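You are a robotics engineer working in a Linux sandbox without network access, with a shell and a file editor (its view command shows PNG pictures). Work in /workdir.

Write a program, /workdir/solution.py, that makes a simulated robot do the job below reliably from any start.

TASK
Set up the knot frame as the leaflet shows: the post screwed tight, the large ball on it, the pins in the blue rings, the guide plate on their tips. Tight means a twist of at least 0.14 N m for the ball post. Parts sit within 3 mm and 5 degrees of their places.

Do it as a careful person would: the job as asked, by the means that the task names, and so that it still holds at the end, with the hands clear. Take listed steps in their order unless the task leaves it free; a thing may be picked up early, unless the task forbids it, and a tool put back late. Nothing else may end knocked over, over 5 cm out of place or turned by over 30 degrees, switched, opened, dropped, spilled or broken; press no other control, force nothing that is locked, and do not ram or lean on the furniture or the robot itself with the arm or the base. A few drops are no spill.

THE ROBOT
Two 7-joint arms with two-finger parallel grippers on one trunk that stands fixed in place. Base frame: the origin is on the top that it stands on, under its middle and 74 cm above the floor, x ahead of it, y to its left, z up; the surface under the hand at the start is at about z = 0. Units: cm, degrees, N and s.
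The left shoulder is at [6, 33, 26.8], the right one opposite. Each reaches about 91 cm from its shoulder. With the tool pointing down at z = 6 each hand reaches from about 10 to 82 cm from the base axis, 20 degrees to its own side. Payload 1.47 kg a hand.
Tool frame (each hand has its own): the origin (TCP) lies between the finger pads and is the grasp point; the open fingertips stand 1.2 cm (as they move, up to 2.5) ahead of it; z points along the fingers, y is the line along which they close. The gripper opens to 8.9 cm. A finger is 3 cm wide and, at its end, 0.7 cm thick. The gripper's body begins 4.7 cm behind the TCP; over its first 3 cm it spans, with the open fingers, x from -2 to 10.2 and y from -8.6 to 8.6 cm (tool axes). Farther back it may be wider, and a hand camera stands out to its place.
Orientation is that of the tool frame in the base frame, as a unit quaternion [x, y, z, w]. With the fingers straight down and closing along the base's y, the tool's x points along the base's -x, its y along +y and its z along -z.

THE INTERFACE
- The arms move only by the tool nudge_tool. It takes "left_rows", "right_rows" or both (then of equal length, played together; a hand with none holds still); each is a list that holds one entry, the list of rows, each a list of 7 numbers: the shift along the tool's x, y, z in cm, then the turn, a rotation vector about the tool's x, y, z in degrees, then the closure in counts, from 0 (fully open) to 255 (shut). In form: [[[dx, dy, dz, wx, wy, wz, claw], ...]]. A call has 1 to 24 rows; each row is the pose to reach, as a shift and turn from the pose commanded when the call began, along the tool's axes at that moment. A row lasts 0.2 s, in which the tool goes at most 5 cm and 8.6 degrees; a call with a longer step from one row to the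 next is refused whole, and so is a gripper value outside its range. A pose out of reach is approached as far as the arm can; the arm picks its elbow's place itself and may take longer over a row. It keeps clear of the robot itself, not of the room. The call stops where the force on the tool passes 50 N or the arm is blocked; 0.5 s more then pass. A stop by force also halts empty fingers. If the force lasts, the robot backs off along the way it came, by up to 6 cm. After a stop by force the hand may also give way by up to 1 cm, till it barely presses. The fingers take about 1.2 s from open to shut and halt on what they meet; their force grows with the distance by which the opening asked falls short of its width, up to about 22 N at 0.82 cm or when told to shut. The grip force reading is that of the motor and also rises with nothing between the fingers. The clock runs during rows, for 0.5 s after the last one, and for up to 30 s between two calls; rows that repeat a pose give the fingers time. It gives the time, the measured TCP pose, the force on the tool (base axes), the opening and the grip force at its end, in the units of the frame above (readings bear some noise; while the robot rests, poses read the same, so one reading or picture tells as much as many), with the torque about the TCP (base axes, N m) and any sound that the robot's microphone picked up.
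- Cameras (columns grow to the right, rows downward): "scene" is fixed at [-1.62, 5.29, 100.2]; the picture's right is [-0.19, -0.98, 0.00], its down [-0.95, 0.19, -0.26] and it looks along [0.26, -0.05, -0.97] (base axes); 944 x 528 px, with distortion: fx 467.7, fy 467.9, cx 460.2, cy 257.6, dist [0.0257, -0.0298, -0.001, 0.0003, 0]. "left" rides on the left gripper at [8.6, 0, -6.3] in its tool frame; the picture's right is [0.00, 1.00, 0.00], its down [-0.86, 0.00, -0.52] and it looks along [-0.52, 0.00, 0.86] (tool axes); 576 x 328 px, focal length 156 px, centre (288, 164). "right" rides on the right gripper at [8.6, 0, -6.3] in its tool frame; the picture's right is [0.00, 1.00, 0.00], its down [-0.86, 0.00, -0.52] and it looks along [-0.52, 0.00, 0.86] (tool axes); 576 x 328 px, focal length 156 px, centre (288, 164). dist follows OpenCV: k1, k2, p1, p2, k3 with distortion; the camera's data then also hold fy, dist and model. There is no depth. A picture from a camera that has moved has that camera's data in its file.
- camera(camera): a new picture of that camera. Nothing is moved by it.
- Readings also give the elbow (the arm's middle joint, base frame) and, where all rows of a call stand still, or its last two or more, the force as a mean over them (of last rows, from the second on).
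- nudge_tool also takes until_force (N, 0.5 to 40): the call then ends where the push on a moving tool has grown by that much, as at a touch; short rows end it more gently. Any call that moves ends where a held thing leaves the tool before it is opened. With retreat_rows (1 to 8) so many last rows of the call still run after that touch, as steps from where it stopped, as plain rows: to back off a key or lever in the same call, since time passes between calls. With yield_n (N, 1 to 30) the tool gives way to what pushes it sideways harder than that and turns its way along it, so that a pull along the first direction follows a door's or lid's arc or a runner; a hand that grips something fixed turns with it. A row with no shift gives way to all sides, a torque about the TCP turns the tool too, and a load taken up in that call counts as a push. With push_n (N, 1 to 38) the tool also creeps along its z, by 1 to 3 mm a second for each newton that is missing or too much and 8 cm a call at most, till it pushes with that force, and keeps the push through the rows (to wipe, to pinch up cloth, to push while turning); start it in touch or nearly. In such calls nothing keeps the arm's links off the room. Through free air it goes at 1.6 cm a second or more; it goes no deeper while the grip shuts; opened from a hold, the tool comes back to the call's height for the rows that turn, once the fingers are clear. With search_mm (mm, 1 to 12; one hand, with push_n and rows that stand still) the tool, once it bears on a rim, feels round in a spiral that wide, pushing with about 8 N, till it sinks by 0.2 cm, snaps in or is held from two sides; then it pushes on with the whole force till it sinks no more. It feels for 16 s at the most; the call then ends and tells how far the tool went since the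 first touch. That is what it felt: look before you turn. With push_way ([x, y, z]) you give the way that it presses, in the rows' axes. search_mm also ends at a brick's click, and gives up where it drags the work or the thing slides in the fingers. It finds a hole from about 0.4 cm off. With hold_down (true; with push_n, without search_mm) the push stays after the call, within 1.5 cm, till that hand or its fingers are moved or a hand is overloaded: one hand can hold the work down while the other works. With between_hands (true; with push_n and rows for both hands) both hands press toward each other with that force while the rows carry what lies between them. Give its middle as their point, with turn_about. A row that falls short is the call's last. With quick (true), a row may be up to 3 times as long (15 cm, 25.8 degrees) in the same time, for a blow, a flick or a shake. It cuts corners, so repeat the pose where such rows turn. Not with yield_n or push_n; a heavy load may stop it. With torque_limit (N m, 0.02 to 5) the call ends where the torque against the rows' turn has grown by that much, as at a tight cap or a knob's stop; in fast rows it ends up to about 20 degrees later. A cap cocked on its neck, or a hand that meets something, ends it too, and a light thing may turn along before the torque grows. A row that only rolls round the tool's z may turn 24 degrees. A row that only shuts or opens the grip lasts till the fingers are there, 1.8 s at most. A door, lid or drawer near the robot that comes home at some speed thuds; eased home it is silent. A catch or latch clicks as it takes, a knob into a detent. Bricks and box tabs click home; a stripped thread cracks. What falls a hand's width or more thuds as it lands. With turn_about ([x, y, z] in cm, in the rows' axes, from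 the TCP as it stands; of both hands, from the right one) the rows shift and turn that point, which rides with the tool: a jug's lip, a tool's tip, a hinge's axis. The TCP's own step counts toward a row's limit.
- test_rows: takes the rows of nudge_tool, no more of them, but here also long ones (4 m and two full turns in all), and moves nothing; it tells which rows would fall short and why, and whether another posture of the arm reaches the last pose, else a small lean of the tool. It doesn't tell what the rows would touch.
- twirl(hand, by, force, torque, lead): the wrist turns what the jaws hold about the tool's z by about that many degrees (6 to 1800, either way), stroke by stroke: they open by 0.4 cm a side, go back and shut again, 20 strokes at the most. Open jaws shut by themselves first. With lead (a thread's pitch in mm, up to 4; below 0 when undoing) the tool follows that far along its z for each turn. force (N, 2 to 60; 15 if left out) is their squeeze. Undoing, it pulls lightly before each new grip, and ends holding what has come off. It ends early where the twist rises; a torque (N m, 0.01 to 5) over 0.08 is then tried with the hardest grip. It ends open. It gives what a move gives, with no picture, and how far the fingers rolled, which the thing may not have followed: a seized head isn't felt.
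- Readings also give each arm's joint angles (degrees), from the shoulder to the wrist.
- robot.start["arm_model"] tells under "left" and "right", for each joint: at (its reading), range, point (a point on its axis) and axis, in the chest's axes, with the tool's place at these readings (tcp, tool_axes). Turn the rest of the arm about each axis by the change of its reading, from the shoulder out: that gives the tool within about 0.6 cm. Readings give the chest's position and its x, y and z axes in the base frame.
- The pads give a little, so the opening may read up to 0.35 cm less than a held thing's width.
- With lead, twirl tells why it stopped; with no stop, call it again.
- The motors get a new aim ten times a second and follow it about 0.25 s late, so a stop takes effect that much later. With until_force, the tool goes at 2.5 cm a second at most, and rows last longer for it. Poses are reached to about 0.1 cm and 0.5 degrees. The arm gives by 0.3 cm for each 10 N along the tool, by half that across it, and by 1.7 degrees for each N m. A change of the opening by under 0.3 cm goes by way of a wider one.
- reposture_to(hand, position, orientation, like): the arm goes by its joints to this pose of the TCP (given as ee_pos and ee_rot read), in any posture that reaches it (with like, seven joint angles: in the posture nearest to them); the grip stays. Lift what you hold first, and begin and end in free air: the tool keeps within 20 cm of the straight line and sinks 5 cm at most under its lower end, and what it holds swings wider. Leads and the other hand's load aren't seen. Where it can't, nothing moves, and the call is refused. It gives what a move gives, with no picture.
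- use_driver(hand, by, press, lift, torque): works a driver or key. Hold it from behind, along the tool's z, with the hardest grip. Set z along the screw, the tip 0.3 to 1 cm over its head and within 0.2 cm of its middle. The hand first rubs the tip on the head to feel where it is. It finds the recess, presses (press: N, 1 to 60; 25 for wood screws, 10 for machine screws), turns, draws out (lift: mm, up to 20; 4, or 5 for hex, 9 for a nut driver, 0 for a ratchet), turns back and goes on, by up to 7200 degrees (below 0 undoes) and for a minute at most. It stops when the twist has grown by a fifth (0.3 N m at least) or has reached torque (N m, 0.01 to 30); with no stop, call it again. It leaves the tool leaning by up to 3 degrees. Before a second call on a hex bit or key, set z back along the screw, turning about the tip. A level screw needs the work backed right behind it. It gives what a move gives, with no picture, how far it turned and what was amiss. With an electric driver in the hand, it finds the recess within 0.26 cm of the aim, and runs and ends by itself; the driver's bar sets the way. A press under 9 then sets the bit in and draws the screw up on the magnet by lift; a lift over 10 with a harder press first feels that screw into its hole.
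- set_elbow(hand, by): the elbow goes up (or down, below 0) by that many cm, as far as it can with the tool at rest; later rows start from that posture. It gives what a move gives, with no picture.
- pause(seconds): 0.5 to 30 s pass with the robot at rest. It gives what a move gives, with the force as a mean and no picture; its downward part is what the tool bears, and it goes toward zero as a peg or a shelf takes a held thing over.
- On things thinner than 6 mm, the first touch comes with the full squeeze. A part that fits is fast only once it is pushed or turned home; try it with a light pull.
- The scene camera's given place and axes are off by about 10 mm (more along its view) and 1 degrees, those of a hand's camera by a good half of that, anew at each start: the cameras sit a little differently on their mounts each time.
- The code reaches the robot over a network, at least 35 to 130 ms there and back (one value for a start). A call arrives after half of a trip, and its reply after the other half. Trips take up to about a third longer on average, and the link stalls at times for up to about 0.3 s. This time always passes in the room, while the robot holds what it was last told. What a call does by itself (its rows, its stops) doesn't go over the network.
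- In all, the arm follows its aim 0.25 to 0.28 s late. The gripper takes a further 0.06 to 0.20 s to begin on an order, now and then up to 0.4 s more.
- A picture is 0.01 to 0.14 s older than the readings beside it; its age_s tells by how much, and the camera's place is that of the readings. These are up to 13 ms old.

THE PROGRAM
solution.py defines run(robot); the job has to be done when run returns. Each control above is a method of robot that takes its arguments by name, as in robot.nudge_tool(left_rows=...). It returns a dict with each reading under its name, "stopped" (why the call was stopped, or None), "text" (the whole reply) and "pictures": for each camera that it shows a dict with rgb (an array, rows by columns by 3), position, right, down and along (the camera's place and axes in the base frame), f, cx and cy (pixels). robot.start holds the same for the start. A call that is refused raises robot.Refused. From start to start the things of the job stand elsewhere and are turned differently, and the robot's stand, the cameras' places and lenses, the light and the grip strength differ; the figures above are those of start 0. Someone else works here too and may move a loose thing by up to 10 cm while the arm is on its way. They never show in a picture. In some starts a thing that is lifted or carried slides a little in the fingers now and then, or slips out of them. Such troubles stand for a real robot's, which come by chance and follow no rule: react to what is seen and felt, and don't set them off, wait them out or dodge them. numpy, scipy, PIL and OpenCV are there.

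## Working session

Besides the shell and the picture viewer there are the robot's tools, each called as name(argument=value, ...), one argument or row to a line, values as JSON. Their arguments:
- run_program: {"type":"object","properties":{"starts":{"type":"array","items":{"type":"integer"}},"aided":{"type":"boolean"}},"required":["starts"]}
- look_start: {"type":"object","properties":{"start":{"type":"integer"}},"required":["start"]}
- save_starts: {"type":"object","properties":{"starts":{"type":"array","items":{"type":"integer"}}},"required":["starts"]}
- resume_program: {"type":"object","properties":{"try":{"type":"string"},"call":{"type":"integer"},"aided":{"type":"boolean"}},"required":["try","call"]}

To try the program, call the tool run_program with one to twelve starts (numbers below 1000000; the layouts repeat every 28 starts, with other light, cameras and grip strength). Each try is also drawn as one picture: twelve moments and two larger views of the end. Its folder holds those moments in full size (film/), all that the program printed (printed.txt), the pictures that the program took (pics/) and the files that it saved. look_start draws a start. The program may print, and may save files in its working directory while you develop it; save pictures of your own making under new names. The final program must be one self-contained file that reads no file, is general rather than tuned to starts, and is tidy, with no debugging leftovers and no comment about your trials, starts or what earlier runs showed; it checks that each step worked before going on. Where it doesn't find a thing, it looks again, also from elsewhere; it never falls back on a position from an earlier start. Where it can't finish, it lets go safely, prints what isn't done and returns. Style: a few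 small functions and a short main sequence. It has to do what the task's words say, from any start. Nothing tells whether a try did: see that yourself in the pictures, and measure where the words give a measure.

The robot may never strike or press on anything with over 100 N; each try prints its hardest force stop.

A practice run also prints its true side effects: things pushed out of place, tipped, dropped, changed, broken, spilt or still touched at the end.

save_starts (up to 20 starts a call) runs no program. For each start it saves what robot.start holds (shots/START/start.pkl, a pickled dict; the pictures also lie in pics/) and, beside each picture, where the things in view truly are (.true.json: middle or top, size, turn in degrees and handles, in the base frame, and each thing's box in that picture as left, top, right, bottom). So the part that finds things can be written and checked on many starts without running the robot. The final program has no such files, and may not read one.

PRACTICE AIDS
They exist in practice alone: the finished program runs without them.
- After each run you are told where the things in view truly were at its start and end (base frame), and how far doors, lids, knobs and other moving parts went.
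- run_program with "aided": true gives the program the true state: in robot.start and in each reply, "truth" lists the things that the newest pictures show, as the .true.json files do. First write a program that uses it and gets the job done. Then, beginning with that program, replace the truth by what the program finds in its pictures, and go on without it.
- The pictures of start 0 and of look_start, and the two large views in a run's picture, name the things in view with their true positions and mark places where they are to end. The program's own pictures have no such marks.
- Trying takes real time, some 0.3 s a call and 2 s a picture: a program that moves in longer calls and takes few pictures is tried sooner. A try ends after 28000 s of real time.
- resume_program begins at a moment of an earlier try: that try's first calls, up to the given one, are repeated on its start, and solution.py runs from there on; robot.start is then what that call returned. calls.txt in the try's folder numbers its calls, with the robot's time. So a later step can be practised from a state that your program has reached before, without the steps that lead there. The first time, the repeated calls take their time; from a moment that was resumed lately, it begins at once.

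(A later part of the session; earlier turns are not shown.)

View /workdir/o.png

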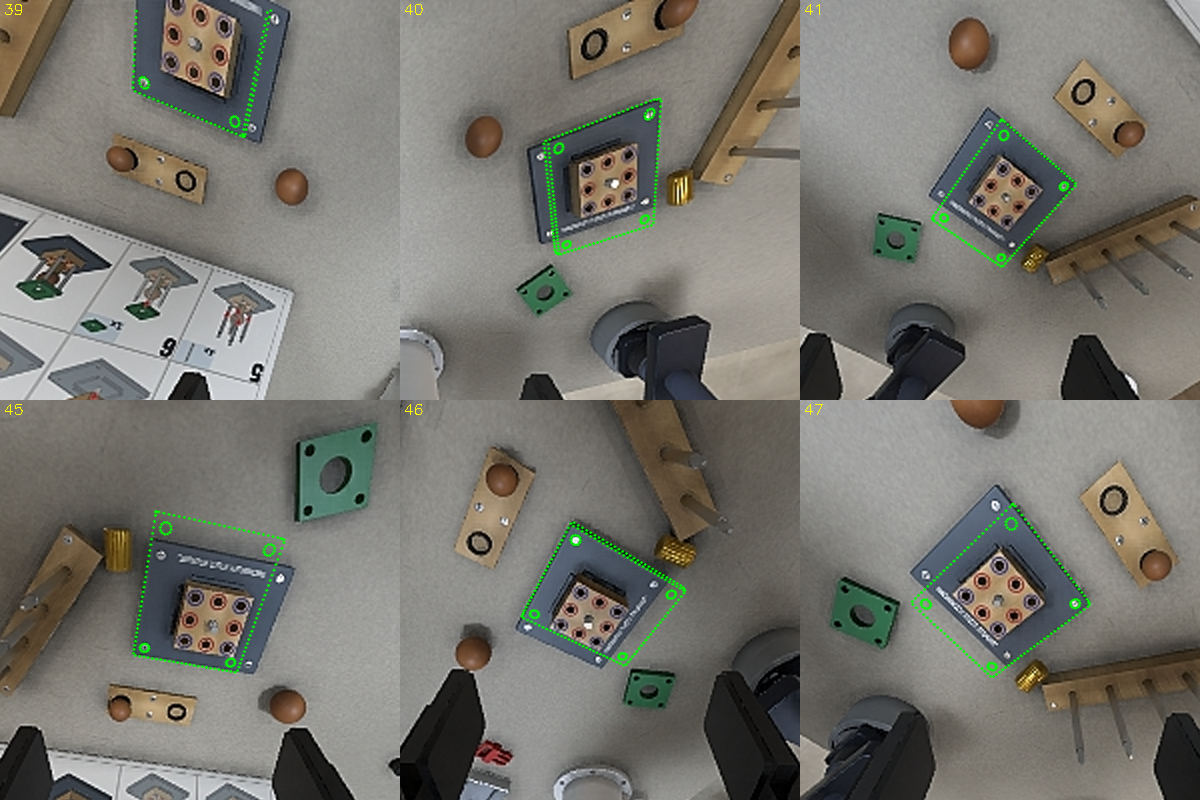

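```bash
cd /workdir && wc -l src/*.py && cat src/e_bench.py
```

```text
  286 src/a_shapes.py
  401 src/c1_see.py
  141 src/c2_hand.py
  160 src/d_plan.py
  282 src/e_bench.py
  318 src/f_job.py
  130 src/z_debug.py
 1718 total


# ---------------------------------------------------------------- the bench

class Bench:
    """The hands, and what they have seen of the table."""

    def __init__(self, robot):
        self.hands = [Hand(robot, 'left'), Hand(robot, 'right')]
        self.fixtures = self.base, self.rack, self.leaflet = Thing(BASE), Thing(RACK), Thing(LEAFLET)
        self.bulky = self.block, self.post, self.ball, self.plate = Thing(BLOCK), Thing(POST), Thing(BALL), Thing(PLATE)
        self.pins = [Thing(PIN) for _ in SLOTS]
        self.parts = [*self.bulky, *self.pins]
        self.clutter = robot_body()
        self.tried = []                 # the hands' poses in the attempts so far
        self.album = []                 # earlier views, each set with the poses that the parts had then
        self.tight = False

    def known(self, *without):
        return [thing for thing in (*self.fixtures, *self.parts) if not thing.lost and thing not in without]

    def obstacles(self, *without):
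        return np.vstack([self.clutter, *(thing.skin for thing in self.known(*without))])

    def keep(self, views):
        self.album = [*self.album[:2], (views, {part: part.at for part in self.parts})]

    def seats(self, kind):
        """Where the leaflet shows parts of this kind."""
        if kind is PIN:
            return self.holes()[:4]
        on = self.block if kind is PLATE and not self.block.lost else self.base
        return [standing(kind, on.at, z={BLOCK: BASE_TOP, POST: BLOCK_TOP, BALL: 6.7, PLATE: 11.2}[kind])]

    def holes(self):
        return [standing(PIN, self.block.at, *ring, BASE_TOP) for ring in RINGS]

    def slots(self):
        return [standing(PIN, self.rack.at, x, 0, PIN_FLOOR) for x in SLOTS]

    def vacant(self, places):
        return [at for at in places if all(pin.lost or apart(pin.at, at) > 1 for pin in self.pins)]

    def seated(self, part):
        if part.lost or (part is not self.block and not self.seated(self.block)):
            return False
        return (part is self.ball or tilt(part.at[:3, 2]) < 4) and any(apart(part.at, at) < 0.3 for at in self.seats(part.kind))


READY, DOORWAY, REST = (30, 22, 34, 150), (40, 38, 35, 170), (27, 69, 35, 200)     # the left hand's way aside: place and yaw


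def climb(bench, hand):
    """Gets a cramped arm's hand up in short steps, each slanting to a side that is free and in reach."""
    obstacles = bench.obstacles(hand.held)
    while hand.tool[2, 3] < 28:
        margin = min(1, clearance(hand.tool, hand.gap, obstacles))
        steps = sorted((pose(way) @ hand.aim for way in circle(3, 3, 8)), key=lambda to: apart(to, hand.mirrored(*READY)))
        step = next((to for to in steps if clearance(to, hand.gap, obstacles) >= margin and hand.reaches([to])), None)
        if step is None or hand.feel(step):
            raise Trouble(f'the {hand.name} hand does not get clear')


def stand_by(bench, hand):
    """Brings the hand high over the table, and its arm back into the plain posture, which leaning moves wind up."""
    with suppress(Trouble):
        travel(bench, hand, hand.mirrored(*READY))
    climb(bench, hand)
    hand.unwind(hand.mirrored(*READY))


def park(bench, hand):
    if not hand.parked:
        stand_by(bench, hand)
        hand.move(hand.mirrored(*DOORWAY), hand.mirrored(*REST))
        hand.parked = True


def take_turn(bench, hand):
    """Makes this hand the one that works; the other waits far to its side."""
    park(bench, bench.hands[hand is bench.hands[0]])
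    if hand.parked:
        hand.move(hand.mirrored(*DOORWAY), hand.mirrored(*READY))
    elif not hand.held and (abs(hand.joints[2]) > 60 or abs(hand.joints[4]) > 30 or hand.joints[5] < 25):
        stand_by(bench, hand)


def hand_for(bench, place):
    """Brings in the hand that works best at this place."""
    hand = min(bench.hands, key=lambda h: awkwardness(h, tool_at(place, heading(h.shoulder - place))) + h.parked)
    take_turn(bench, hand)
    return hand


def travel(bench, hand, goal):
    """Takes the lowest free way that the arm can follow; failing that, the lowest as far as it gets."""
    task = hand, hand.tool, goal, bench.obstacles(hand.held), hand.held
    way = next(filter(hand.reaches, islice(routes(*task), 8)), None) or route(*task)
    if not way:
        raise Trouble('there is no free way for the hand')
    hand.move(*way)


# ---------------------------------------------------------------- looking

SEEN, FOUND = 0.2, 0.5                  # the match that confirms a thing's place, and the match that finds it
OVERVIEW = [(34, 20, 32, 20), (26, 26, 32, 160), (20, 9, 30, 215)]
LEANS = {BALL: (0,), POST: (0, 45, 90), BLOCK: (0, 30, 60, 90), PLATE: (0, 25, 50, 75)}


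def orbit(bench, hand, place):
    """Views from three sides, with the tool at this place or as near to it as there is room."""
    views, obstacles = [], bench.obstacles()
    inward = unit((26, 0, 0) - place * (1, 1, 0))
    for roll in sorted((70, 180, 290), reverse=bool(hand.roll(hand.tool) > 180)):
        for shift, rise in ((0, 0), (0, 4), (4, 4), (8, 8), (14, 12)):
            spot = place + shift * inward + rise * Z
            goal = tool_at(spot, heading(spot - hand.shoulder) + roll) @ pose((2, 0, 0))
            free = awkwardness(hand, goal) < 5 and clearance(goal, OPEN, obstacles) > 1.8
            if free and hand.reaches(way := route(hand, hand.tool, goal, obstacles)):
                hand.move(*way)
                hand.open_to(OPEN)
                views.append(hand.look())
                break
    if not views:
        raise Trouble('there is no room to look')
    return views


def retake(bench, thing, earlier, then):
    """Takes earlier views again, and marks in them what has changed and where the thing was."""
    hand, views = earlier[0].hand, []
    take_turn(bench, hand)
    for old in earlier:
        travel(bench, hand, old.tool)
        hand.open_to(OPEN)
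        views.append(hand.look())
        views[-1].compare(old, [Thing(thing.kind, then[thing])])
    return views


def plausible(skin, taken):
    """Whether a part there would be borne by something, without being one of the other things."""
    distances = taken.query(skin)[0]
    return min(distances.min(), skin[:, 2].min()) < 1.5 and np.median(distances) > 0.3


def racked(bench, views, known):
    """Fits of a pin in the rack's vacant holes. It mirrors the wood there, so a weaker match counts."""
    return [(match(PIN, at, views, known) + (0.18 if at is slot else 0.15), at) for slot in bench.vacant(bench.slots())
            for at in (slot, *wobbles(slot)) if shows_pin(at, views, known, 0.4)]


def sightings(bench, thing, views, leans=None):
    """The poses at which these views seem to show the thing, the best first."""
    kind, known, taken = thing.kind, bench.known(thing), cKDTree(bench.obstacles(thing))
    if kind is PIN:
        starts = pin_guesses(views, known) if 'change' in views[0].tones else []
    else:
        starts = guesses(kind, leans or LEANS[kind], views, 14, bench.known(thing, bench.base, bench.block)) + bench.seats(kind)
    fits = [resting(kind, at, views, known) for at in starts + [thing.at] * (thing.at is not None)]
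    fits = [(score, at) for score, at in fits if plausible(apply(at, kind.skin[::3]), taken)]
    if kind is PIN:
        fits += [(match(PIN, at, views, known) + 0.03, at) for at in bench.vacant(bench.holes())]
        fits = [(score, at) for score, at in fits if shows_pin(at, views, known)] + racked(bench, views, known)
    return distinct(kind, [(score, at) for score, at in fits if score > FOUND])


def locate(bench, thing, views, leans=None):
    """Takes the best sighting as the thing's pose; tells whether there is one."""
    found = sightings(bench, thing, views, leans)
    thing.lost = not found
    if found:
        thing.at = right_way_up(thing.kind, found[0], views, bench.known(thing), 0)
    return bool(found)


def confirm(bench, thing, views, slack=FLAT):
    """Trims the thing's pose or marks it as lost, unless it is hidden; tells whether it lies about as was thought."""
    thought, others = thing.at, bench.known(thing)
    if len(evidence(thing.kind, thought, views, others)) < 4:
        return True
    if thing.kind is PIN and stands(thing):
        thing.lost = not shows_pin(thought, views, others) if len(views) > 1 else match(PIN, thought, views, others) < SEEN
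        return not thing.lost
    score, at = fitted(thing.kind, thought, slack, views, others)
    thing.lost = score < SEEN or apart(at, thought) > 1.6
    if not thing.lost:
        thing.at = at if thing.kind is PIN else right_way_up(thing.kind, at, views, others, 0.1)
    return not thing.lost and thing.at[:3, 2] @ thought[:3, 2] > 0


def lookouts(bench, thing):
    """Sets of views in which to seek a thing: round where it was last, then over the whole table."""
    places = [at[:3, 3] * (1, 1, 0) for at in [thing.at] if at is not None]
    if thing.kind is PIN:
        yield from (retake(bench, thing, *earlier) for earlier in bench.album[::-1])
    for place in places + list(grid((25, 12, 38), (0, 22, -22), [0])):
        yield orbit(bench, hand_for(bench, place), place + 22 * Z)


def search(bench, thing):
    """Finds a lost thing, looking from near by wherever it seems to be."""
    last = thing.at
    for views in lookouts(bench, thing):
        for at in sightings(bench, thing, views)[:3]:
            thing.at, thing.lost = at, False
            place = np.r_[at[:2, 3], thing.skin[:, 2].max() + 6]
            near, thing.lost = orbit(bench, hand_for(bench, place), place), True
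            if locate(bench, thing, near):
                return
            thing.at = last
    raise Trouble(f'the {thing.kind.name} is nowhere to be seen')


def find_lost(bench, parts):
    for part in parts:
        if part.lost:
            search(bench, part)


def find_fixtures(bench, views):
    for fixture in bench.base, bench.rack:
        fits = [fitted(fixture.kind, on_table(fixture.kind, at), FLAT, views) for at in guesses(fixture.kind, (0,), views, 4)]
        fixture.at, fixture.lost = max(fits, key=lambda fit: fit[0])[1], False
    bench.leaflet.at, bench.leaflet.lost = find_leaflet(views)[1], False
    for pin, slot in zip(bench.pins, bench.slots()):
        pin.at, pin.lost = slot, False


def survey(bench):
    """Finds everything on the table, and how each camera sits on its hand."""
    for hand in sorted(bench.hands, key=lambda h: h.side * h.tool[1, 3]):
        if not hand.parked:
            hand.move(raised(hand.tool, max(0, 33 - hand.tool[2, 3])), hand.mirrored(40, 36, 35, 40))
    views = []
    for hand in bench.hands:
        take_turn(bench, hand)
        hand.mount = np.zeros(6)
        for stop in OVERVIEW:
            hand.move(hand.mirrored(*stop))
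            views.append(hand.look())
        if hand is bench.hands[0]:
            find_fixtures(bench, views)
        views += orbit(bench, hand, raised(bench.base.at, 11)[:3, 3])
        adjust({bench.base: FLAT}, views, bench.known(), [(8, False), (6, False)] + COARSE, {view.hand for view in views})
    find_fixtures(bench, views)
    loose = [part for part in bench.bulky if locate(bench, part, views, leans=(0,))]
    adjust({thing: FLAT for thing in (bench.base, bench.rack, *loose)}, views, bench.known(), COARSE + FINE + FINE, bench.hands)
    for fixture in bench.base, bench.rack:
        if match(fixture.kind, fixture.at, views, bench.known(fixture)) < 2 * SEEN:
            bench.hands.reverse()
            raise Trouble(f'the {fixture.kind.name} is nowhere to be seen')
    for pin, slot in zip(bench.pins, bench.slots()):
        pin.at = slot
    find_lost(bench, bench.parts)
    bench.clutter = np.vstack([robot_body(), find_clutter(views, bench.known())])
    for hand in bench.hands:
        bench.keep([view for view in views if view.hand is hand][:len(OVERVIEW)])


def inspect(bench, built):
    """Looks at the parts on the base from three sides; those that others hold fast are taken to be where they were."""
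    place = np.r_[bench.base.at[:2, 3], max(part.skin[:, 2].max() for part in built) + 5]
    views = orbit(bench, hand_for(bench, place), place)
    fast = [bench.block] * (len(built) > 1) + [bench.post] * bench.tight + [bench.ball, *bench.pins] * (bench.plate in built)
    for part in built:
        if not (part in fast and bench.seated(part)):
            confirm(bench, part, views, FREE / 3)
    if all(not pin.lost and stands(pin) for pin in bench.pins):
        bench.keep(views)


def take_stock(bench):
    """Looks at what is built so far and for whatever has gone astray, first for what is large enough to hide other parts."""
    if not bench.album:
        return survey(bench)
    find_lost(bench, bench.bulky)
    built = [part for part in bench.known(*bench.fixtures) if length((part.at - bench.base.at)[:2, 3]) < 3.5]
    if built:
        inspect(bench, built)
    find_lost(bench, bench.parts)
```

```bash
cd /workdir && cat src/f_job.py
```

```text
# ---------------------------------------------------------------- handling

def approach(bench, hand, thing, grasp, gap):
    """Comes down in stages and looks at each, since the thing may have been moved meanwhile."""
    relative = inverse(thing.at) @ grasp
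    travel(bench, hand, backed(grasp, 10))
    hand.open_to(gap)
    for distance in (10, 4.5, 0):
        goal = backed(thing.at @ relative, distance)
        if hand.feel(goal) and apart(hand.tool, goal) > 0.4:
            thing.lost = True
            raise Trouble(f'something is in the way to the {thing.kind.name}')
        if not confirm(bench, thing, [hand.look()]):
            raise Trouble(f'the {thing.kind.name} does not lie as it did')
    if apart(hand.tool, thing.at @ relative) > 0.12:
        hand.feel(thing.at @ relative)
    if apart(hand.tool, thing.at @ relative) > 0.4:
        raise Trouble(f'the {hand.name} hand does not get to the {thing.kind.name}')


def pick(bench, thing, goals):
    """Takes the thing with a grip that suits one of the goals; gives the hand and that goal, if there is such a grip."""
    others = bench.obstacles(thing)
    ways, refused = transfers(bench.hands, thing, goals, others, bench.tried), []
    for hand, grasp, gap, goal in sorted(ways, key=lambda way: way[0] is not ways[0][0]):
        if any(hand is other and grasp is at for other, at in refused):
            continue
        take_turn(bench, hand)
        way, end = route(hand, hand.tool, backed(grasp, 10), bench.obstacles()), goal @ inverse(thing.at) @ grasp
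        carry = way and route(hand, grasp, raised(end, 4), others, thing)
        if not (way and hand.reaches([*way, grasp])):
            refused.append((hand, grasp))
        elif carry and hand.reaches([*way, grasp, *carry, end, backed(end, 10)]):
            bench.tried.append((hand, grasp))
            approach(bench, hand, thing, grasp, gap)
            hand.grasp(thing)
            if hand.feel(raised(hand.aim, 2), force=10):
                raise Trouble(f'the {thing.kind.name} is caught')
            return hand, goal


def look_at_grip(bench, hand):
    """Sees how far the held part has slid or swung in the fingers, unless it is seen from right above."""
    thing, views, others = hand.held, [hand.look()], bench.known(hand.held)
    if tilt(unit(views[0].eye - thing.at[:3, 3])) < 25:
        return
    at = slid(thing.kind, thing.at, np.outer(span(0, 2, 0.2), -Z), views, others)
    slack = np.diag([0.04, 0.04, 0.4, 0, 0, 0])
    slack[3:, 3] = 1.5 * hand.tool[:3, 1]
    score, at = fitted(thing.kind, at, slack, views, others)
    if score > SEEN:
        thing.at, hand.grip = at, inverse(hand.tool) @ at


def ease_in(hand, goal, depth):
    """Feels the held part down to the goal; tells whether it went in. Off a rim, it tries the likeliest other spot."""
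    target, slender = goal @ inverse(hand.grip), hand.held.kind is PIN
    offsets = grid(span(-0.5, 0.5, 0.04), span(-0.5, 0.5, 0.04), [0])
    odds, held_in = 1 / (0.012 + length(offsets) ** 2) ** 2, False
    for _ in range(5 if slender else 25):
        down = raised(hand.aim, (target - hand.aim)[2, 3] - 0.15)
        touched, miss = hand.feel(down, force=4 if slender else 6, step=0.15), (hand.held.at - goal)[:3, 3]
        if not touched or held_in or depth <= 0 or miss[2] < max(depth - 0.8, 0.45):
            return True
        odds *= 1 - 0.85 * np.exp(-(length((offsets - miss)[:, :2]) / 0.1) ** 2)
        over = raised(hand.aim, 0.5)
        held_in = hand.feel(over, over @ pose(0.6 * Y), force=5, step=0.2)
        hand.feel(over if held_in else raised(pose(offsets[odds.argmax()]) @ target, miss[2] + 0.5))
    return False


def deliver(bench, hand, goal, depth):
    """Carries the held part to the goal and lets it go there, if it goes in."""
    thing = hand.held
    for _ in range(2):
        if thing.kind is not PIN:
            look_at_grip(bench, hand)
        travel(bench, hand, raised(goal, depth + 2.5) @ inverse(hand.grip))
    if ease_in(hand, goal, depth):
        let_go(hand)
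        thing.at = goal
    return not hand.held


def let_go(hand, distance=5):
    hand.open_to(min(OPEN, hand.gap + 1.1))
    hand.play(hand.path([backed(hand.aim, distance)]))


def put(bench, thing, places, rim=0.0, early=0.0):
    """Moves a part to one of these places, unless no grip allows it.

    The part can catch as high as rim over its place, and is let go as high as early over it.
    """
    way = places and pick(bench, thing, [goal for at in places for goal in spun(thing.kind, raised(at, early))])
    if way and not deliver(bench, *way, rim - early):
        raise Trouble(f'the {thing.kind.name} does not go in')
    return bool(way)


def clearings(bench, thing, lean):
    """Poses for a part, at this lean, where the table has the most room; turned another way each time."""
    kind, taken = thing.kind, cKDTree(bench.obstacles(thing)[:, :2])
    spots = grid(span(16, 36, 1), span(-22, 22, 1), [0])
    spots = spots[length(abs(spots) - (6, 33, 0)) > 25]
    spot = spots[np.argmax(taken.query(spots[:, :2])[0] - 0.15 * length(spots - bench.base.at[:3, 3]))]
    yaws = 70 * len(bench.tried) + np.array([0, 20, 40, 180, 200, 220])
    poses = (on_table(kind, upright(spot, yaw) @ lean) for yaw in yaws)
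    return [at for at in poses if taken.query(apply(at, kind.skin[::3])[:, :2])[0].min() > 1]


def shove(bench, thing):
    """Slides a part out of a spot where the fingers cannot get round it, if there is a way to."""
    obstacles, thing.lost = bench.obstacles(), True
    for hand, start, end in shoves(bench.hands, thing, bench.obstacles(thing), bench.tried)[:40]:
        take_turn(bench, hand)
        hand.open_to(0)
        way = route(hand, hand.tool, backed(start, 4), obstacles)
        if way and hand.reaches([*way, start, end]):
            bench.tried.append((hand, start))
            hand.move(*way)
            if not hand.feel(start):
                hand.feel(end, force=6)
            elif apart(hand.tool, start) < 0.6:
                hand.play(hand.path([raised(end, (hand.aim - start)[2, 3])], step=0.4), push_n=4)
            let_go(hand)
            return True
    return False


def clear_away(bench, thing):
    """Moves a part to where it is easier to take: stood up if it can be, else laid down, else as it is."""
    for lean, early in product((pose(), pose(turn=(0, 90, 0)), pose(turn=turn_of(thing.at))), (0.3, 1.5)):
        if put(bench, thing, clearings(bench, thing, lean), early=early):
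            thing.lost = True
            return True
    return shove(bench, thing)


def bring(bench, thing, places, rim=0.0, early=0.0):
    return put(bench, thing, places, rim, early) or clear_away(bench, thing)


def set_down(bench):
    """Takes what a hand still holds to a clear place."""
    for hand in bench.hands:
        thing = hand.held
        if thing:
            take_turn(bench, hand)
            places = clearings(bench, thing, pose(turn=turn_of(thing.at)))
            for _, goal in endings(hand, thing.kind, hand.grip, places, bench.obstacles(thing))[:1]:
                deliver(bench, hand, goal, 0)
            thing.lost = True


def free_hands(bench):
    """Takes the fingers away; what they hold even now is first lowered till it rests."""
    for hand in bench.hands:
        if hand.held:
            hand.held.lost = True
            hand.feel(raised(hand.aim, -hand.held.skin[:, 2].min()))
        if not hand.parked:
            let_go(hand)


# ---------------------------------------------------------------- from hand to hand

MEETING = (34, 0, 21)
BY_THE_END = [frame(side * X, -Z, 4.95 * Z) for side in (1, -1)]            # a pin's poses in the frame of the hand
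BY_THE_MIDDLE = [frame(a * Z, b * X, 1.3 * Z) for a, b in product((1, -1), repeat=2)]


def hold_out(bench, giver, taker, grips):
    """Brings both hands to the meeting place; gives the pose at which the taker has the pin by one of these grips.

    The two pairs of pads close at right angles, so between them they leave no doubt about where the pin is.
    """
    giver.grip = frame(Y, giver.grip[:3, 2], giver.grip[:3, 3])
    places = spun(PIN, pose(MEETING, (-45 * (taker if grips is BY_THE_END else giver).side, 0, 0)))
    at, grip = min(product(places, grips), key=lambda way: sum(
        awkwardness(hand, way[0] @ inverse(grip)) for hand, grip in ((giver, giver.grip), (taker, way[1]))))
    travel(bench, giver, at @ inverse(giver.grip))
    goal = giver.held.at @ inverse(grip)
    taker.move(*[taker.mirrored(*DOORWAY)] * taker.parked, backed(goal, 10))
    taker.open_to(2.6)
    return goal


def take_over(giver, taker, goal):
    taker.feel(goal)
    taker.grasp(giver.held)
    let_go(giver, 10)


def take_by_the_end(bench, giver, taker):
    """Pinches ever nearer till the pin's end is felt, and takes it over; tells whether that end is the thin tip."""
    goal, widths = hold_out(bench, giver, taker, BY_THE_END), [0]
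    for beyond in span(-1.4, 2.2, 0.4)[::-1]:
        taker.feel(backed(goal, beyond + 2.3))
        taker.open_to(0)
        widths.append(taker.gap)
        taker.open_to(2.6)
        if min(widths[-2:]) > 0.15:
            giver.held.at = giver.held.at @ pose(beyond * Z)
            take_over(giver, taker, backed(goal, beyond))
            return widths[-1] < 0.7
    raise Trouble('the end of the pin is not to be felt')


def regrip(bench, hand):
    """Passes a pin between the hands till one has it straight by its tip; gives that hand."""
    by_middle, by_end = sorted(bench.hands, key=lambda h: (h is hand) == (abs(hand.grip[2, 2]) > 0.7))
    over = hand is by_middle and hand.grip[:3, 3] @ hand.grip[:3, 2] < 0
    for _ in range(2):
        if by_end.held:
            take_over(by_end, by_middle, hold_out(bench, by_end, by_middle, BY_THE_MIDDLE))
        by_middle.grip = by_middle.grip @ pose(turn=(0, 180 * over, 0))
        over = not take_by_the_end(bench, by_middle, by_end)
        if not over:
            take_turn(bench, by_end)
            return by_end
    raise Trouble('the tip of the pin is not to be felt')


# ---------------------------------------------------------------- the steps

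def seat_block(bench):
    for part in bench.known(*bench.fixtures, bench.block):
        if (abs(apply(inverse(bench.base.at), part.skin)[:, :2]) < 4.5).all(1).any():
            return clear_away(bench, part)
    return bring(bench, bench.block, bench.seats(BLOCK), STUD_TOP - BASE_TOP)


def screw_post(bench):
    seat = bench.seats(POST)[0]
    if apart(bench.post.at, seat) > 0.9 or tilt(bench.post.at[:3, 2]) > 20:
        return bring(bench, bench.post, [seat], STUD_TOP - BLOCK_TOP, 0.5)
    place = raised(seat, 2.4)[:3, 3]
    hand = hand_for(bench, place)
    approach(bench, hand, bench.post, tool_at(place, heading(hand.shoulder - place)), 3.6)
    bench.tight = any(hand.twirl() for _ in range(3))
    let_go(hand)
    return bench.tight


def seat_ball(bench):
    return bring(bench, bench.ball, bench.seats(BALL))


def insert(bench, pin, corner):
    """Takes a pin to a corner of the block, unless no grip allows it. A pin that sits askew in the fingers is gripped anew."""
    goals, depth = spun(PIN, raised(corner, 1.2)), BLOCK_TOP - BASE_TOP - 1.2
    way = stands(pin) and pick(bench, pin, goals)
    if not (way and deliver(bench, *way, depth)):
        way = way or pick(bench, pin, [raised(pin.at, 10)])
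        if not way:
            return False
        hand = regrip(bench, way[0])
        ends = endings(hand, PIN, hand.grip, goals, bench.obstacles(pin))
        if not (ends and deliver(bench, hand, ends[0][1], depth)):
            raise Trouble('the pin does not go in')
    pin.at = corner
    return True


def seat_pin(bench):
    pins = sorted((pin for pin in bench.pins if not bench.seated(pin)), key=lambda pin: (stands(pin), apart(pin.at, bench.base.at)))
    corner = min(bench.vacant(bench.seats(PIN)), key=lambda at: at[0, 3])
    return any(insert(bench, pin, corner) or shove(bench, pin) for pin in pins)


def seat_plate(bench):
    return bring(bench, bench.plate, bench.seats(PLATE), 1.5)


def open_steps(bench):
    """The leaflet's steps that are not done yet, in its order."""
    steps = [('the pin block in its nest', seat_block, bench.seated(bench.block)),
             ('the post screwed tight', screw_post, bench.seated(bench.post) and bench.tight),
             ('the large ball on the post', seat_ball, bench.seated(bench.ball)),
             ('the pins in the blue rings', seat_pin, all(map(bench.seated, bench.pins))),
             ('the guide plate on their tips', seat_plate, bench.seated(bench.plate))]
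    return {name: step for name, step, done in steps if not done}


def next_step(bench):
    """Looks at the work and does the first step that is open; tells whether there was one."""
    take_stock(bench)
    for name, step in open_steps(bench).items():
        if not step(bench):
            raise Trouble(f'there is no way to get {name}')
        return True
    return False


def run(robot):
    bench, troubles = Bench(robot), []

    def attempt(action, *args):
        try:
            return action(bench, *args)
        except (Trouble, robot.Refused) as trouble:
            print('Trouble:', trouble)
            troubles.append(str(trouble))

    for _ in range(50):
        more = attempt(next_step)
        if more is None:
            attempt(set_down)
            attempt(free_hands)
        if more is False or max(map(troubles.count, troubles), default=0) > 5:
            break
    for hand in bench.hands:
        attempt(park, hand)
    for name in open_steps(bench):
        print('Not done:', name)
```

```bash
cd /workdir && cat src/c1_see.py
```

```text
# ---------------------------------------------------------------- pictures

# Colours as (warmth, greenness), measured against the grey of the table.
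HUES = {'grey': [(0, 0)], 'slate': [(-0.27, -0.02)], 'green': [(-0.31, 0.4), (-0.2, 0.2)],
        'wood': [(0.27, 0.02), (0.43, 0.05)], 'brown': [(0.63, -0.02), (0.48, -0.05)],
        'brass': [(1.15, 0.33), (0.75, 0.22), (0.4, 0.18)], 'paint': [(0.5, -0.2), (0.1, -0.14), (-0.3, -0.2)],
        'other': [(0.03, 0.38), (-0.9, -0.05), (1.5, -0.15), (0.9, -0.45)]}
CELL = 0.35
XS, YS = np.arange(-2, 60, CELL), np.arange(-45, 45, CELL)


def colours(rgb, table):
    """Warmth, greenness and lightness of each pixel, against those of the pixels marked as table."""
    red, green, blue = np.moveaxis(np.log(cv2.GaussianBlur(rgb, (0, 0), 0.6) + 8), 2, 0)
    colour = np.dstack([red - blue, green - (red + blue) / 2, (red + green + blue) / 3])
    return colour - np.median(colour[table], 0)


def tone_maps(colour):
    """For each tone, how much every pixel has of it."""
    warm, greenish, light = np.moveaxis(colour, 2, 0).copy()
    off = np.array([np.min([(warm - a) ** 2 + 4 * (greenish - b) ** 2 for a, b in hues], 0) for hues in HUES.values()])
    share = np.exp((off.min(0) - off) / 0.015)
    tones = dict(zip(HUES, share / share.sum(0)))
    tones['painted wood'] = tones['wood'] + tones['brown'] + tones['paint']
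    tones['paper'] = np.clip(-warm / 0.06, -2, 2.5)
    tones['anything'] = np.maximum(1 - tones['grey'], np.clip((-0.6 - light) / 0.3, 0, 1))
    return tones


def blocked(eye, points, boxes):
    """Which points are hidden from the eye by boxes, each given as a pose and half its size."""
    frames, halves = inverse(np.array([b[0] for b in boxes])), np.array([b[1] for b in boxes])[:, None]
    start = (frames[:, :3, :3] @ eye + frames[:, :3, 3])[:, None]
    way = (points - eye - 0.25 * unit(points - eye)) @ frames[:, :3, :3].transpose(0, 2, 1) + 1e-9
    a, b = (-halves - start) / way, (halves - start) / way
    return (np.maximum(np.minimum(a, b).max(2), 0) < np.minimum(np.maximum(a, b).min(2), 1)).any(0)


def facing(kind, at, eye):
    """The pose of a round part, spun so that its x axis points to the eye."""
    if kind.form == 'box':
        return at
    local = apply(inverse(at), eye)
    return at @ upright((0, 0, 0), heading(local)) @ pose(turn=(0, tilt(unit(local)) - 90 if kind.form == 'ball' else 0, 0))


class View:
    """One picture from a hand's camera."""

    def __init__(self, hand, picture):
        self.hand, self.rgb = hand, picture['rgb'].astype(np.float32)
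        self.lens = np.array([[picture['f'], 0, picture['cx']], [0, picture['f'], picture['cy']], [0, 0, 1]])
        self.tool, self.given = hand.tool, hand.tool @ hand.holder
        self.fingers = [(self.tool @ pose(((x + x2) / 2, side * (max(y, 0) + y2) / 2, z - 5)), ((x2 - x) / 2, (y2 - max(y, 0)) / 2, 5))
                        for x, x2, y, y2, z in hand_boxes(hand.gap)[:5] for side in (1, -1)]
        height, width = self.rgb.shape[:2]
        rays = self.rays(grid(np.arange(2, height, 4), np.arange(2, width, 4))[:, ::-1])
        ground = self.eye + rays * self.eye[2] / np.maximum(-rays[:, 2:], 0.01)
        clear = ~blocked(self.eye, ground, self.fingers)
        table = clear & (abs(ground - (25, 0, 0)) < (20, 45, 1)).all(1)
        self.clear, table = (cv2.resize(mask.reshape(-1, width // 4).astype(np.float32), (width, height))
                             for mask in (clear, table if table.sum() > 200 else clear))
        self.colour = colours(self.rgb, table > 0.5)
        self.tones = tone_maps(self.colour)

    def compare(self, old, doubtful):
        """Adds the tone of what may have changed since an old view from the same place. Steel has no other."""
        warp = self.onto(0.8) @ inverse(old.onto(0.8))
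        before = cv2.warpPerspective(old.colour, warp, self.rgb.shape[1::-1], borderMode=cv2.BORDER_REPLICATE)
        before += cv2.medianBlur(np.clip((self.colour - before) * 100 + 128, 0, 255).astype(np.uint8), 31) / np.float32(100) - 1.28
        beyond = np.maximum(self.colour - cv2.dilate(before, None), cv2.erode(before, None) - self.colour)
        self.tones['change'] = np.clip(length(beyond.clip(0)) / 0.06 - 0.2, 1 - self.beside(doubtful), 1)

    @property
    def camera(self):
        return self.given @ pose(self.hand.mount[:3], self.hand.mount[3:])

    @property
    def eye(self):
        return self.camera[:3, 3]

    def rays(self, pixels):
        return np.insert(pixels, 2, 1, -1) @ inverse(self.lens).T @ self.camera[:3, :3].T

    def pixels(self, points):
        seen = apply(inverse(self.camera), points) @ self.lens.T
        return seen[..., :2] / np.maximum(seen[..., 2:], 1e-3)

    def beside(self, things):
        """The part of the picture that shows neither the fingers nor these things."""
        mask = np.ones_like(self.clear)
        for thing in things:
            cv2.fillConvexPoly(mask, cv2.convexHull(self.pixels(thing.skin).clip(-9999, 9999).round().astype(np.int32)), 0)
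        return self.clear * cv2.erode(mask, np.ones((3, 3)))

    def onto(self, z):
        """The map from the level grid of cells at this height into the picture."""
        return self.lens @ inverse(self.camera)[:3] @ [[0, CELL, XS[0]], [CELL, 0, YS[0]], [0, 0, z], [0, 0, 1]]

    def layer(self, image, z):
        """The image laid onto that grid."""
        warp = self.onto(z)
        ahead = np.add.outer(warp[2, 1] * np.arange(len(XS)), warp[2, 0] * np.arange(len(YS))) + warp[2, 2] > 2
        return ahead * cv2.warpPerspective(image, warp, ahead.shape[::-1], flags=cv2.WARP_INVERSE_MAP | cv2.INTER_LINEAR)

    def sees(self, points, things):
        pixels = self.pixels(points)
        seen = ((pixels > 4) & (pixels < np.array(self.rgb.shape[1::-1]) - 5)).all(1)
        boxes = [(thing.at, half) for thing in things for half in [thing.kind.half] + [NEST] * (thing.kind is BASE)]
        seen[seen] = ~blocked(self.eye, points[seen], [*self.fingers, *boxes, MAST_PLATE])
        return seen

    def values(self, image, points, things):
        """The image's values at these points; not a number where they are hidden."""
        values = cv2.remap(image, self.pixels(points)[None].astype(np.float32), None, cv2.INTER_LINEAR)[0]
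        values[~self.sees(points, things)] = np.nan
        return values

    def outline(self, kind, at, others, inner=False):
        """The visible edge samples: points, pixels, the way outward in the picture, and pixels outward per cm."""
        eye, at = self.eye, facing(kind, at, self.eye)
        points, along, first, second = np.moveaxis(kind.edges @ at[:3, :3].T, 1, 0)
        points = points + at[:3, 3]
        sight = unit(eye - points)
        a, b = (first * sight).sum(1), (second * sight).sum(1)
        keep = (a * b < 0) | (inner & (np.minimum(a, b) > 0.2))
        keep[keep] = self.sees(points[keep], others)
        points, pixels = points[keep], self.pixels(points[keep])
        across = unit(self.pixels(points + 0.01 * along[keep]) - pixels)[:, ::-1] * (1, -1)
        outward = ((self.pixels(points + 0.01 * (first + second)[keep]) - pixels) * across).sum(1, keepdims=True)
        across, local = np.where(outward < 0, -across, across), apply(inverse(self.camera), points)
        slopes = np.c_[across, -(across * local[:, :2]).sum(1) / local[:, 2]] * self.lens[0, 0] / local[:, 2:]
        return points, pixels, across, slopes @ self.camera[:3, :3].T


def profiles(image, pixels, across, steps):
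    """The image's values at these steps (in pixels) across each edge sample."""
    places = (pixels[:, None] + across[:, None] * np.asarray(steps)[..., None]).astype(np.float32)
    return cv2.remap(image, places, None, cv2.INTER_LINEAR, borderMode=cv2.BORDER_REPLICATE)


def ridges(view, pixels, across, widths):
    """Whether a grey bar of these widths stands out from what lies on both its sides."""
    steps = np.outer(widths, -np.linspace(0, 1, 7))
    steps[:, (0, -1)] += (1.5, -1.5)
    colour = profiles(view.colour, pixels, across, steps)
    inside, change = colour[:, 1:-1] - colour[:, :1], colour[:, -1:] - colour[:, :1]
    blend = np.clip((inside * change).sum(2) / (length(change) ** 2 + 1e-6), 0, 1)
    greyish = length(colour[:, 1:-1, :2]) < 0.22
    new = profiles(view.tones['change'], pixels, across, steps[:, 1:-1]).max(1) if 'change' in view.tones else 1
    return new * np.clip((greyish * length(inside - blend[..., None] * change)).max(1) / 0.07 - 0.4, 0, 1)


def evidence(kind, at, views, others):
    """For each visible sample of the outline: near 1 if the part's tone ends there, near 0 if not."""
    out = []
    for view in views:
        _, pixels, across, slopes = view.outline(kind, at, others)
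        if len(pixels) and kind is PIN:
            out.extend(ridges(view, pixels, across, 0.8 * length(slopes)))
        elif len(pixels):
            steps = np.outer(np.maximum(1.6, 0.25 * length(slopes)), (-1, 1))
            out.extend(np.clip(profiles(view.tones[kind.tone], pixels, across, steps) @ (1, -1), -1, 1))
    return out


def match(kind, at, views, others=()):
    samples = evidence(kind, at, views, others)
    return np.sum(samples) / (len(samples) + 3)


def stands(pin):
    return pin.at[2, 2] > 0.9999


def shows_pin(at, views, others, least=0.65):
    """Whether the views together show a pin at this pose, and two of them alone. A single one may show any grey bar there."""
    second = sorted(match(PIN, at, [view], others) for view in views)[-2:][0]
    return min(second, match(PIN, at, views, others)) > least


def edge_offsets(view, kind, at, others, window, fine):
    """How far outward the picture's edges lie from the model's: points, pixels per cm, offsets, weights."""
    points, pixels, across, slopes = view.outline(kind, at, others, inner=fine)
    if not len(points):
        return points, slopes, np.zeros(0), np.zeros(0)
    steps = np.arange(-2.5 * window - 0.5, 2.5 * window + 0.6, 0.5)
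    values = profiles(view.rgb if fine else view.tones[kind.tone], pixels, across, steps)
    rise, steps = values[:, 2:] - values[:, :-2], steps[1:-1]
    strength = (length(rise) / 25) ** 3 if fine else (np.maximum(-rise, 0) / 0.2) ** 2
    strength = strength * np.exp(-0.5 * (steps / window) ** 2)
    total = strength.sum(1) + 1e-9
    return points, slopes, strength @ steps / total, total / (total + 2)


def levers(points, slopes, origin):
    return np.c_[slopes, np.radians(np.cross(points - origin, slopes))]


COARSE = [(5, False), (4, False), (3, False), (2, False), (1.5, False)]
FINE = [(1.2, True), (1.0, True), (0.8, True), (0.8, True), (0.8, True)]
MOUNT_SLACK = np.array([0.7, 0.7, 1.0, 0.7, 0.7, 0.7])


def adjust(loose, views, others=(), passes=COARSE + FINE, hands=()):
    """Moves things, and the cameras on the given hands, till the models' edges lie on those in the pictures.

    loose maps each thing to its slack, a 6 x 6 matrix whose columns are likely shifts and turns.
    """
    unknowns = [*loose, *hands]
    starts = {thing: thing.at for thing in loose}
    values = np.array([np.zeros(6) for _ in loose] + [hand.mount / MOUNT_SLACK for hand in hands])
    for window, fine in passes:
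        normal, right = np.eye(values.size), -values.ravel()
        for (thing, slack), view in product(loose.items(), views):
            points, slopes, offsets, weights = edge_offsets(view, thing.kind, thing.at, [t for t in others if t is not thing], window, fine)
            rows = np.zeros((len(points), *values.shape))
            rows[:, unknowns.index(thing)] = levers(points, slopes, thing.at[:3, 3]) @ slack
            if view.hand in hands:
                rows[:, unknowns.index(view.hand)] = -levers(points, slopes, view.eye) @ np.kron(np.eye(2), view.camera[:3, :3]) * MOUNT_SLACK
            rows = rows.reshape(len(points), values.size)
            weights = weights / (1 + (offsets / (0.6 * window)) ** 2) / window ** 2
            normal += rows.T * weights @ rows
            right += rows.T * weights @ offsets
        values += np.linalg.solve(normal, right).reshape(values.shape)
        for (thing, slack), value in zip(loose.items(), values):
            thing.at = shifted(starts[thing], slack @ value)
        for hand, value in zip(hands, values[len(loose):]):
            hand.mount = value * MOUNT_SLACK


FLAT = np.diag([1, 1, 0, 0, 0, 10.0])
FREE = np.diag([1, 1, 1, 15, 15, 15.0])


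def slid(kind, at, steps, views, others):
    """The pose that matches best after one of these steps."""
    return max((pose(step) @ at for step in steps), key=lambda to: match(kind, to, views, others) - 0.01 * apart(at, to))


def fitted(kind, at, slack, views, others=()):
    """The match and the pose of the best fit near the given pose."""
    trial = Thing(kind, at)
    if kind is PIN and len(views) == 1:     # one view does not show its ends well enough
        slack = slack - np.pad(np.outer(at[:3, 2], at[:3, 2]), (0, 3)) @ slack
    adjust({trial: slack}, views, others, (COARSE if kind is not PIN else [(2, True), (1.5, True)]) + FINE)
    if kind is PIN and len(views) > 1:
        trial.at = slid(kind, trial.at, np.outer(span(-3, 3, 0.25), trial.at[:3, 2]), views, others)
        adjust({trial: slack}, views, others, FINE)
    return match(kind, trial.at, views, others), trial.at


def resting(kind, at, views, others):
    """The best fit near a guess that does not lie inside other things; flat on the table wins if it is about as good."""
    at = fitted(kind, at, FREE / 2, views, others)[1]
    at = max(at, on_table(kind, at), key=lambda at: at[2, 3])
    at = at if kind is BALL else facing(kind, at, at[:3, 3] + Z)
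    up = max(np.vstack([at[:3, :3].T, -at[:3, :3].T]), key=lambda axis: axis[2])
    level = on_table(kind, shifted(at, np.r_[0, 0, 0, unit(np.cross(up, Z)) * tilt(up)]))
    fits = (match(kind, at, views, others) - (0.06 if differ(kind, at, level) > 0.4 else 0.2), at), fitted(kind, level, FLAT, views, others)
    return max(((score - 3 * sunk(kind, at, others), at) for score, at in fits), key=lambda fit: fit[0])


# ---------------------------------------------------------------- finding things

def volume(views, tone, zs, ignored=()):
    """For the cells over the table: the share of the views that see this tone there."""
    found = seen = 0
    for view in views:
        mask = view.beside(ignored)
        found = found + np.dstack([view.layer(view.tones[tone] * mask, z) for z in zs])
        seen = seen + np.dstack([view.layer(mask, z) for z in zs])
    return found / np.maximum(seen, 2)


def turns(kind, leans):
    for lean in leans:
        whole = 180 if lean % 90 == 0 else 360
        step = whole if kind.form != 'box' and lean == 0 else min(15, 25 / max(kind.half))
        yield from (upright((0, 0, 0), yaw) @ pose(turn=(0, lean, 0)) for yaw in np.arange(0, whole, step))


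def guesses(kind, leans, views, top, ignored=()):
    """Poses at which the kind fills cells of its tone and leaves those beside it empty, the best first."""
    zs = np.arange(0.3, top, CELL)
    cells, corner = volume(views, kind.tone, zs, ignored), np.array([XS[0], YS[0], zs[0]])
    random = np.random.default_rng(0)
    seeds = random.permutation(np.argwhere(cells > 0.55 * cells.max()))[:3000]
    cells = np.pad(cells, 64)
    inside = random.permutation(kind.skin)[:40] * np.maximum(1 - 0.4 / np.array(kind.half), 0)
    found = []
    for turn in turns(kind, leans):
        skin, body = apply(turn, kind.skin), apply(turn, inside)
        hull = cv2.convexHull(skin[:, :2].astype(np.float32))[:, 0]
        edge = np.vstack([np.linspace(a, b, int(length(b - a) * 2) + 1, endpoint=False) + 0.6 * unit(b - a)[::-1] * (1, -1)
                          for a, b in zip(hull, np.roll(hull, -1, 0))])
        beside = np.c_[edge, skin[cKDTree(skin[:, :2]).query(edge, 4)[1], 2].mean(1)]
        anchor = body[length(body).argmin()]
        places = corner + seeds * CELL - anchor

        def filled(points):
            offsets = np.round((points - anchor) / CELL).astype(int) + 64
            return cells.ravel()[(seeds @ cells.strides)[:, None] // 4 + offsets @ cells.strides // 4].mean(1)

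        scores = filled(body) - filled(random.permutation(beside)[:40]) - 0.04 * abs(places[:, 2] + skin[:, 2].min())
        found += [(scores[i], pose(places[i]) @ turn) for i in np.argsort(-scores)[:40]]
    return distinct(kind, found)


def distinct(kind, found):
    """The six best of these scored poses that are not alike."""
    best = []
    for _, at in sorted(found, key=lambda f: -f[0]):
        near = [other for other in best if apart(at, other) < 3]
        if len(best) < 6 and len(near) < 3 and all(differ(kind, at, other) > 1.0 for other in near):
            best.append(at)
    return best


def strokes(view, others):
    """The longest straight pieces of new grey bars in a picture, each as the rays to both its ends."""
    ends = cv2.createLineSegmentDetector(scale=1.5).detect(view.rgb.mean(2).astype(np.uint8))[0].reshape(-1, 2, 2)
    ends, side = np.repeat(ends, 3, 0), np.tile((0, 0.5, 1), len(ends))[:, None]
    across = unit(ends[:, 1] - ends[:, 0])[:, ::-1] * (1, -1)
    widths = PIN.width * view.lens[0, 0] * np.maximum(-view.rays(ends.mean(1))[:, 2:], 0) / (view.eye[2] - 1.5)
    ends = ends + (across * widths * (side - 0.5))[:, None]
    free, samples = view.beside(others), np.linspace(ends[:, 0], ends[:, 1], 7)
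    share = np.mean([ridges(view, pixels + across * widths / 2, across, widths[:, 0]) * profiles(free, pixels, across, [0])[:, 0]
                     for pixels in samples], 0)
    return view.rays(ends[np.argsort(-share ** 3 * length(ends[:, 1] - ends[:, 0]) * (widths[:, 0] > 1.5))[:30]])


def pin_guesses(views, others):
    """Poses of a pin along lines that two views agree on, or that one view sees on the table."""
    pieces, found = [(view.eye, rays) for view in views for rays in strokes(view, [t for t in others if t.kind is PIN])], []
    planes = [(0.4 * Z, Z)] + [(eye, np.cross(*rays)) for eye, rays in pieces]
    for (eye, rays), (point, normal) in product(pieces, planes):
        a, b = eye + rays * ((point - eye) @ normal / (rays @ normal + 1e-9))[:, None]
        if 2.5 < length(b - a) < 12.5 and 0 < min(a[2], b[2]) < 6:
            at = upright((a + b) / 2, heading(b - a)) @ pose(turn=(0, tilt(unit(b - a)), 0))
            found.append((match(PIN, at, views, others), at))
    return distinct(PIN, found)


def topness(kind, at, view, others):
    """Above 0 if this end of the part looks like its top: painted rings on the block, no dark bore in the post."""
    def seen(image, points):
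        return view.values(image, apply(at, points), others)

    square = max(unit(view.eye - apply(at, kind.half * Z)) @ at[:3, 2] - 0.2, 0)
    if kind is BLOCK:
        return square * np.nansum(seen(view.tones['paint'], marks(0.62, 1.25, RINGS)[:, 0]) - 0.08) / 50
    bore, face = (seen(view.colour, circle(radius, 1.6))[:, 2].mean() for radius in (0.25, 0.6))
    return square * (0.27 + bore - face)


def right_way_up(kind, at, views, others, doubt):
    """The pose, turned end for end if the pictures speak for that by more than doubt."""
    over = at @ pose(turn=(0, 180, 0))
    if kind not in (BLOCK, POST):
        return at if at[2, 2] > 0 else over
    signs = [np.nansum([topness(kind, end, view, others) for view in views]) + 0.01 * end[2, 2] for end in (at, over)]
    return over if signs[1] > signs[0] + doubt else at


def sunk(kind, at, things):
    """How deep a part's surface would lie in the table or in other things, on average."""
    points = apply(at, kind.skin)
    depths = [(thing.kind.half - abs(apply(inverse(thing.at), points))).min(1) for thing in things if thing.kind.form == 'box']
    return np.max([-points[:, 2], *depths], 0).clip(0).mean()


def differ(kind, a, b):
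    """How far a part's surface at one pose lies from that at another, at most."""
    return cKDTree(apply(a, kind.skin)).query(apply(b, kind.skin[::5]))[0].max()


def find_leaflet(views):
    """The leaflet's pose, from the line where its cool white meets the table."""
    paper = volume(views, 'paper', np.array([0.2]))[..., 0]
    feet, best = grid(span(31, 56, 0.4), span(-20, 20, 1.5), [0]), (-np.inf, None)
    for yaw in span(-20, 20, 2):
        across = apply(upright((0, 0, 0), yaw), grid((-1, 1), span(-21, 21, 1.5), [0]))
        cells = ((feet[:, None, :2] + across[:, :2] - (XS[0], YS[0])) / CELL).astype(np.float32)
        before, beyond = np.split(cv2.remap(paper, cells[..., 1], cells[..., 0], cv2.INTER_LINEAR), 2, 1)
        scores = np.clip(beyond - before, -1, 1).mean(1)
        best = max(best, (scores.max(), upright(feet[scores.argmax()], yaw)), key=lambda b: b[0])
    return best[0], best[1] @ pose(turn=(0, -63.2, 0)) @ pose((14.85, 0, 0))


def find_clutter(views, things):
    """Points on whatever else lies on the table: the cells that hardly any view sees through."""
    zs = np.arange(0.3, 6, CELL)
    solid = np.minimum.accumulate(volume(views, 'anything', zs, things) > 0.8, 2)
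    solid &= binary_opening(solid[..., 0], np.ones((2, 2)))[..., None]
    points = grid(XS, YS, zs)[(solid & ~binary_erosion(solid)).ravel()]
    known = np.vstack([robot_body(), *(thing.skin for thing in things)])
    return points[cKDTree(known[:, :2]).query(points[:, :2])[0] > 0.5]
```

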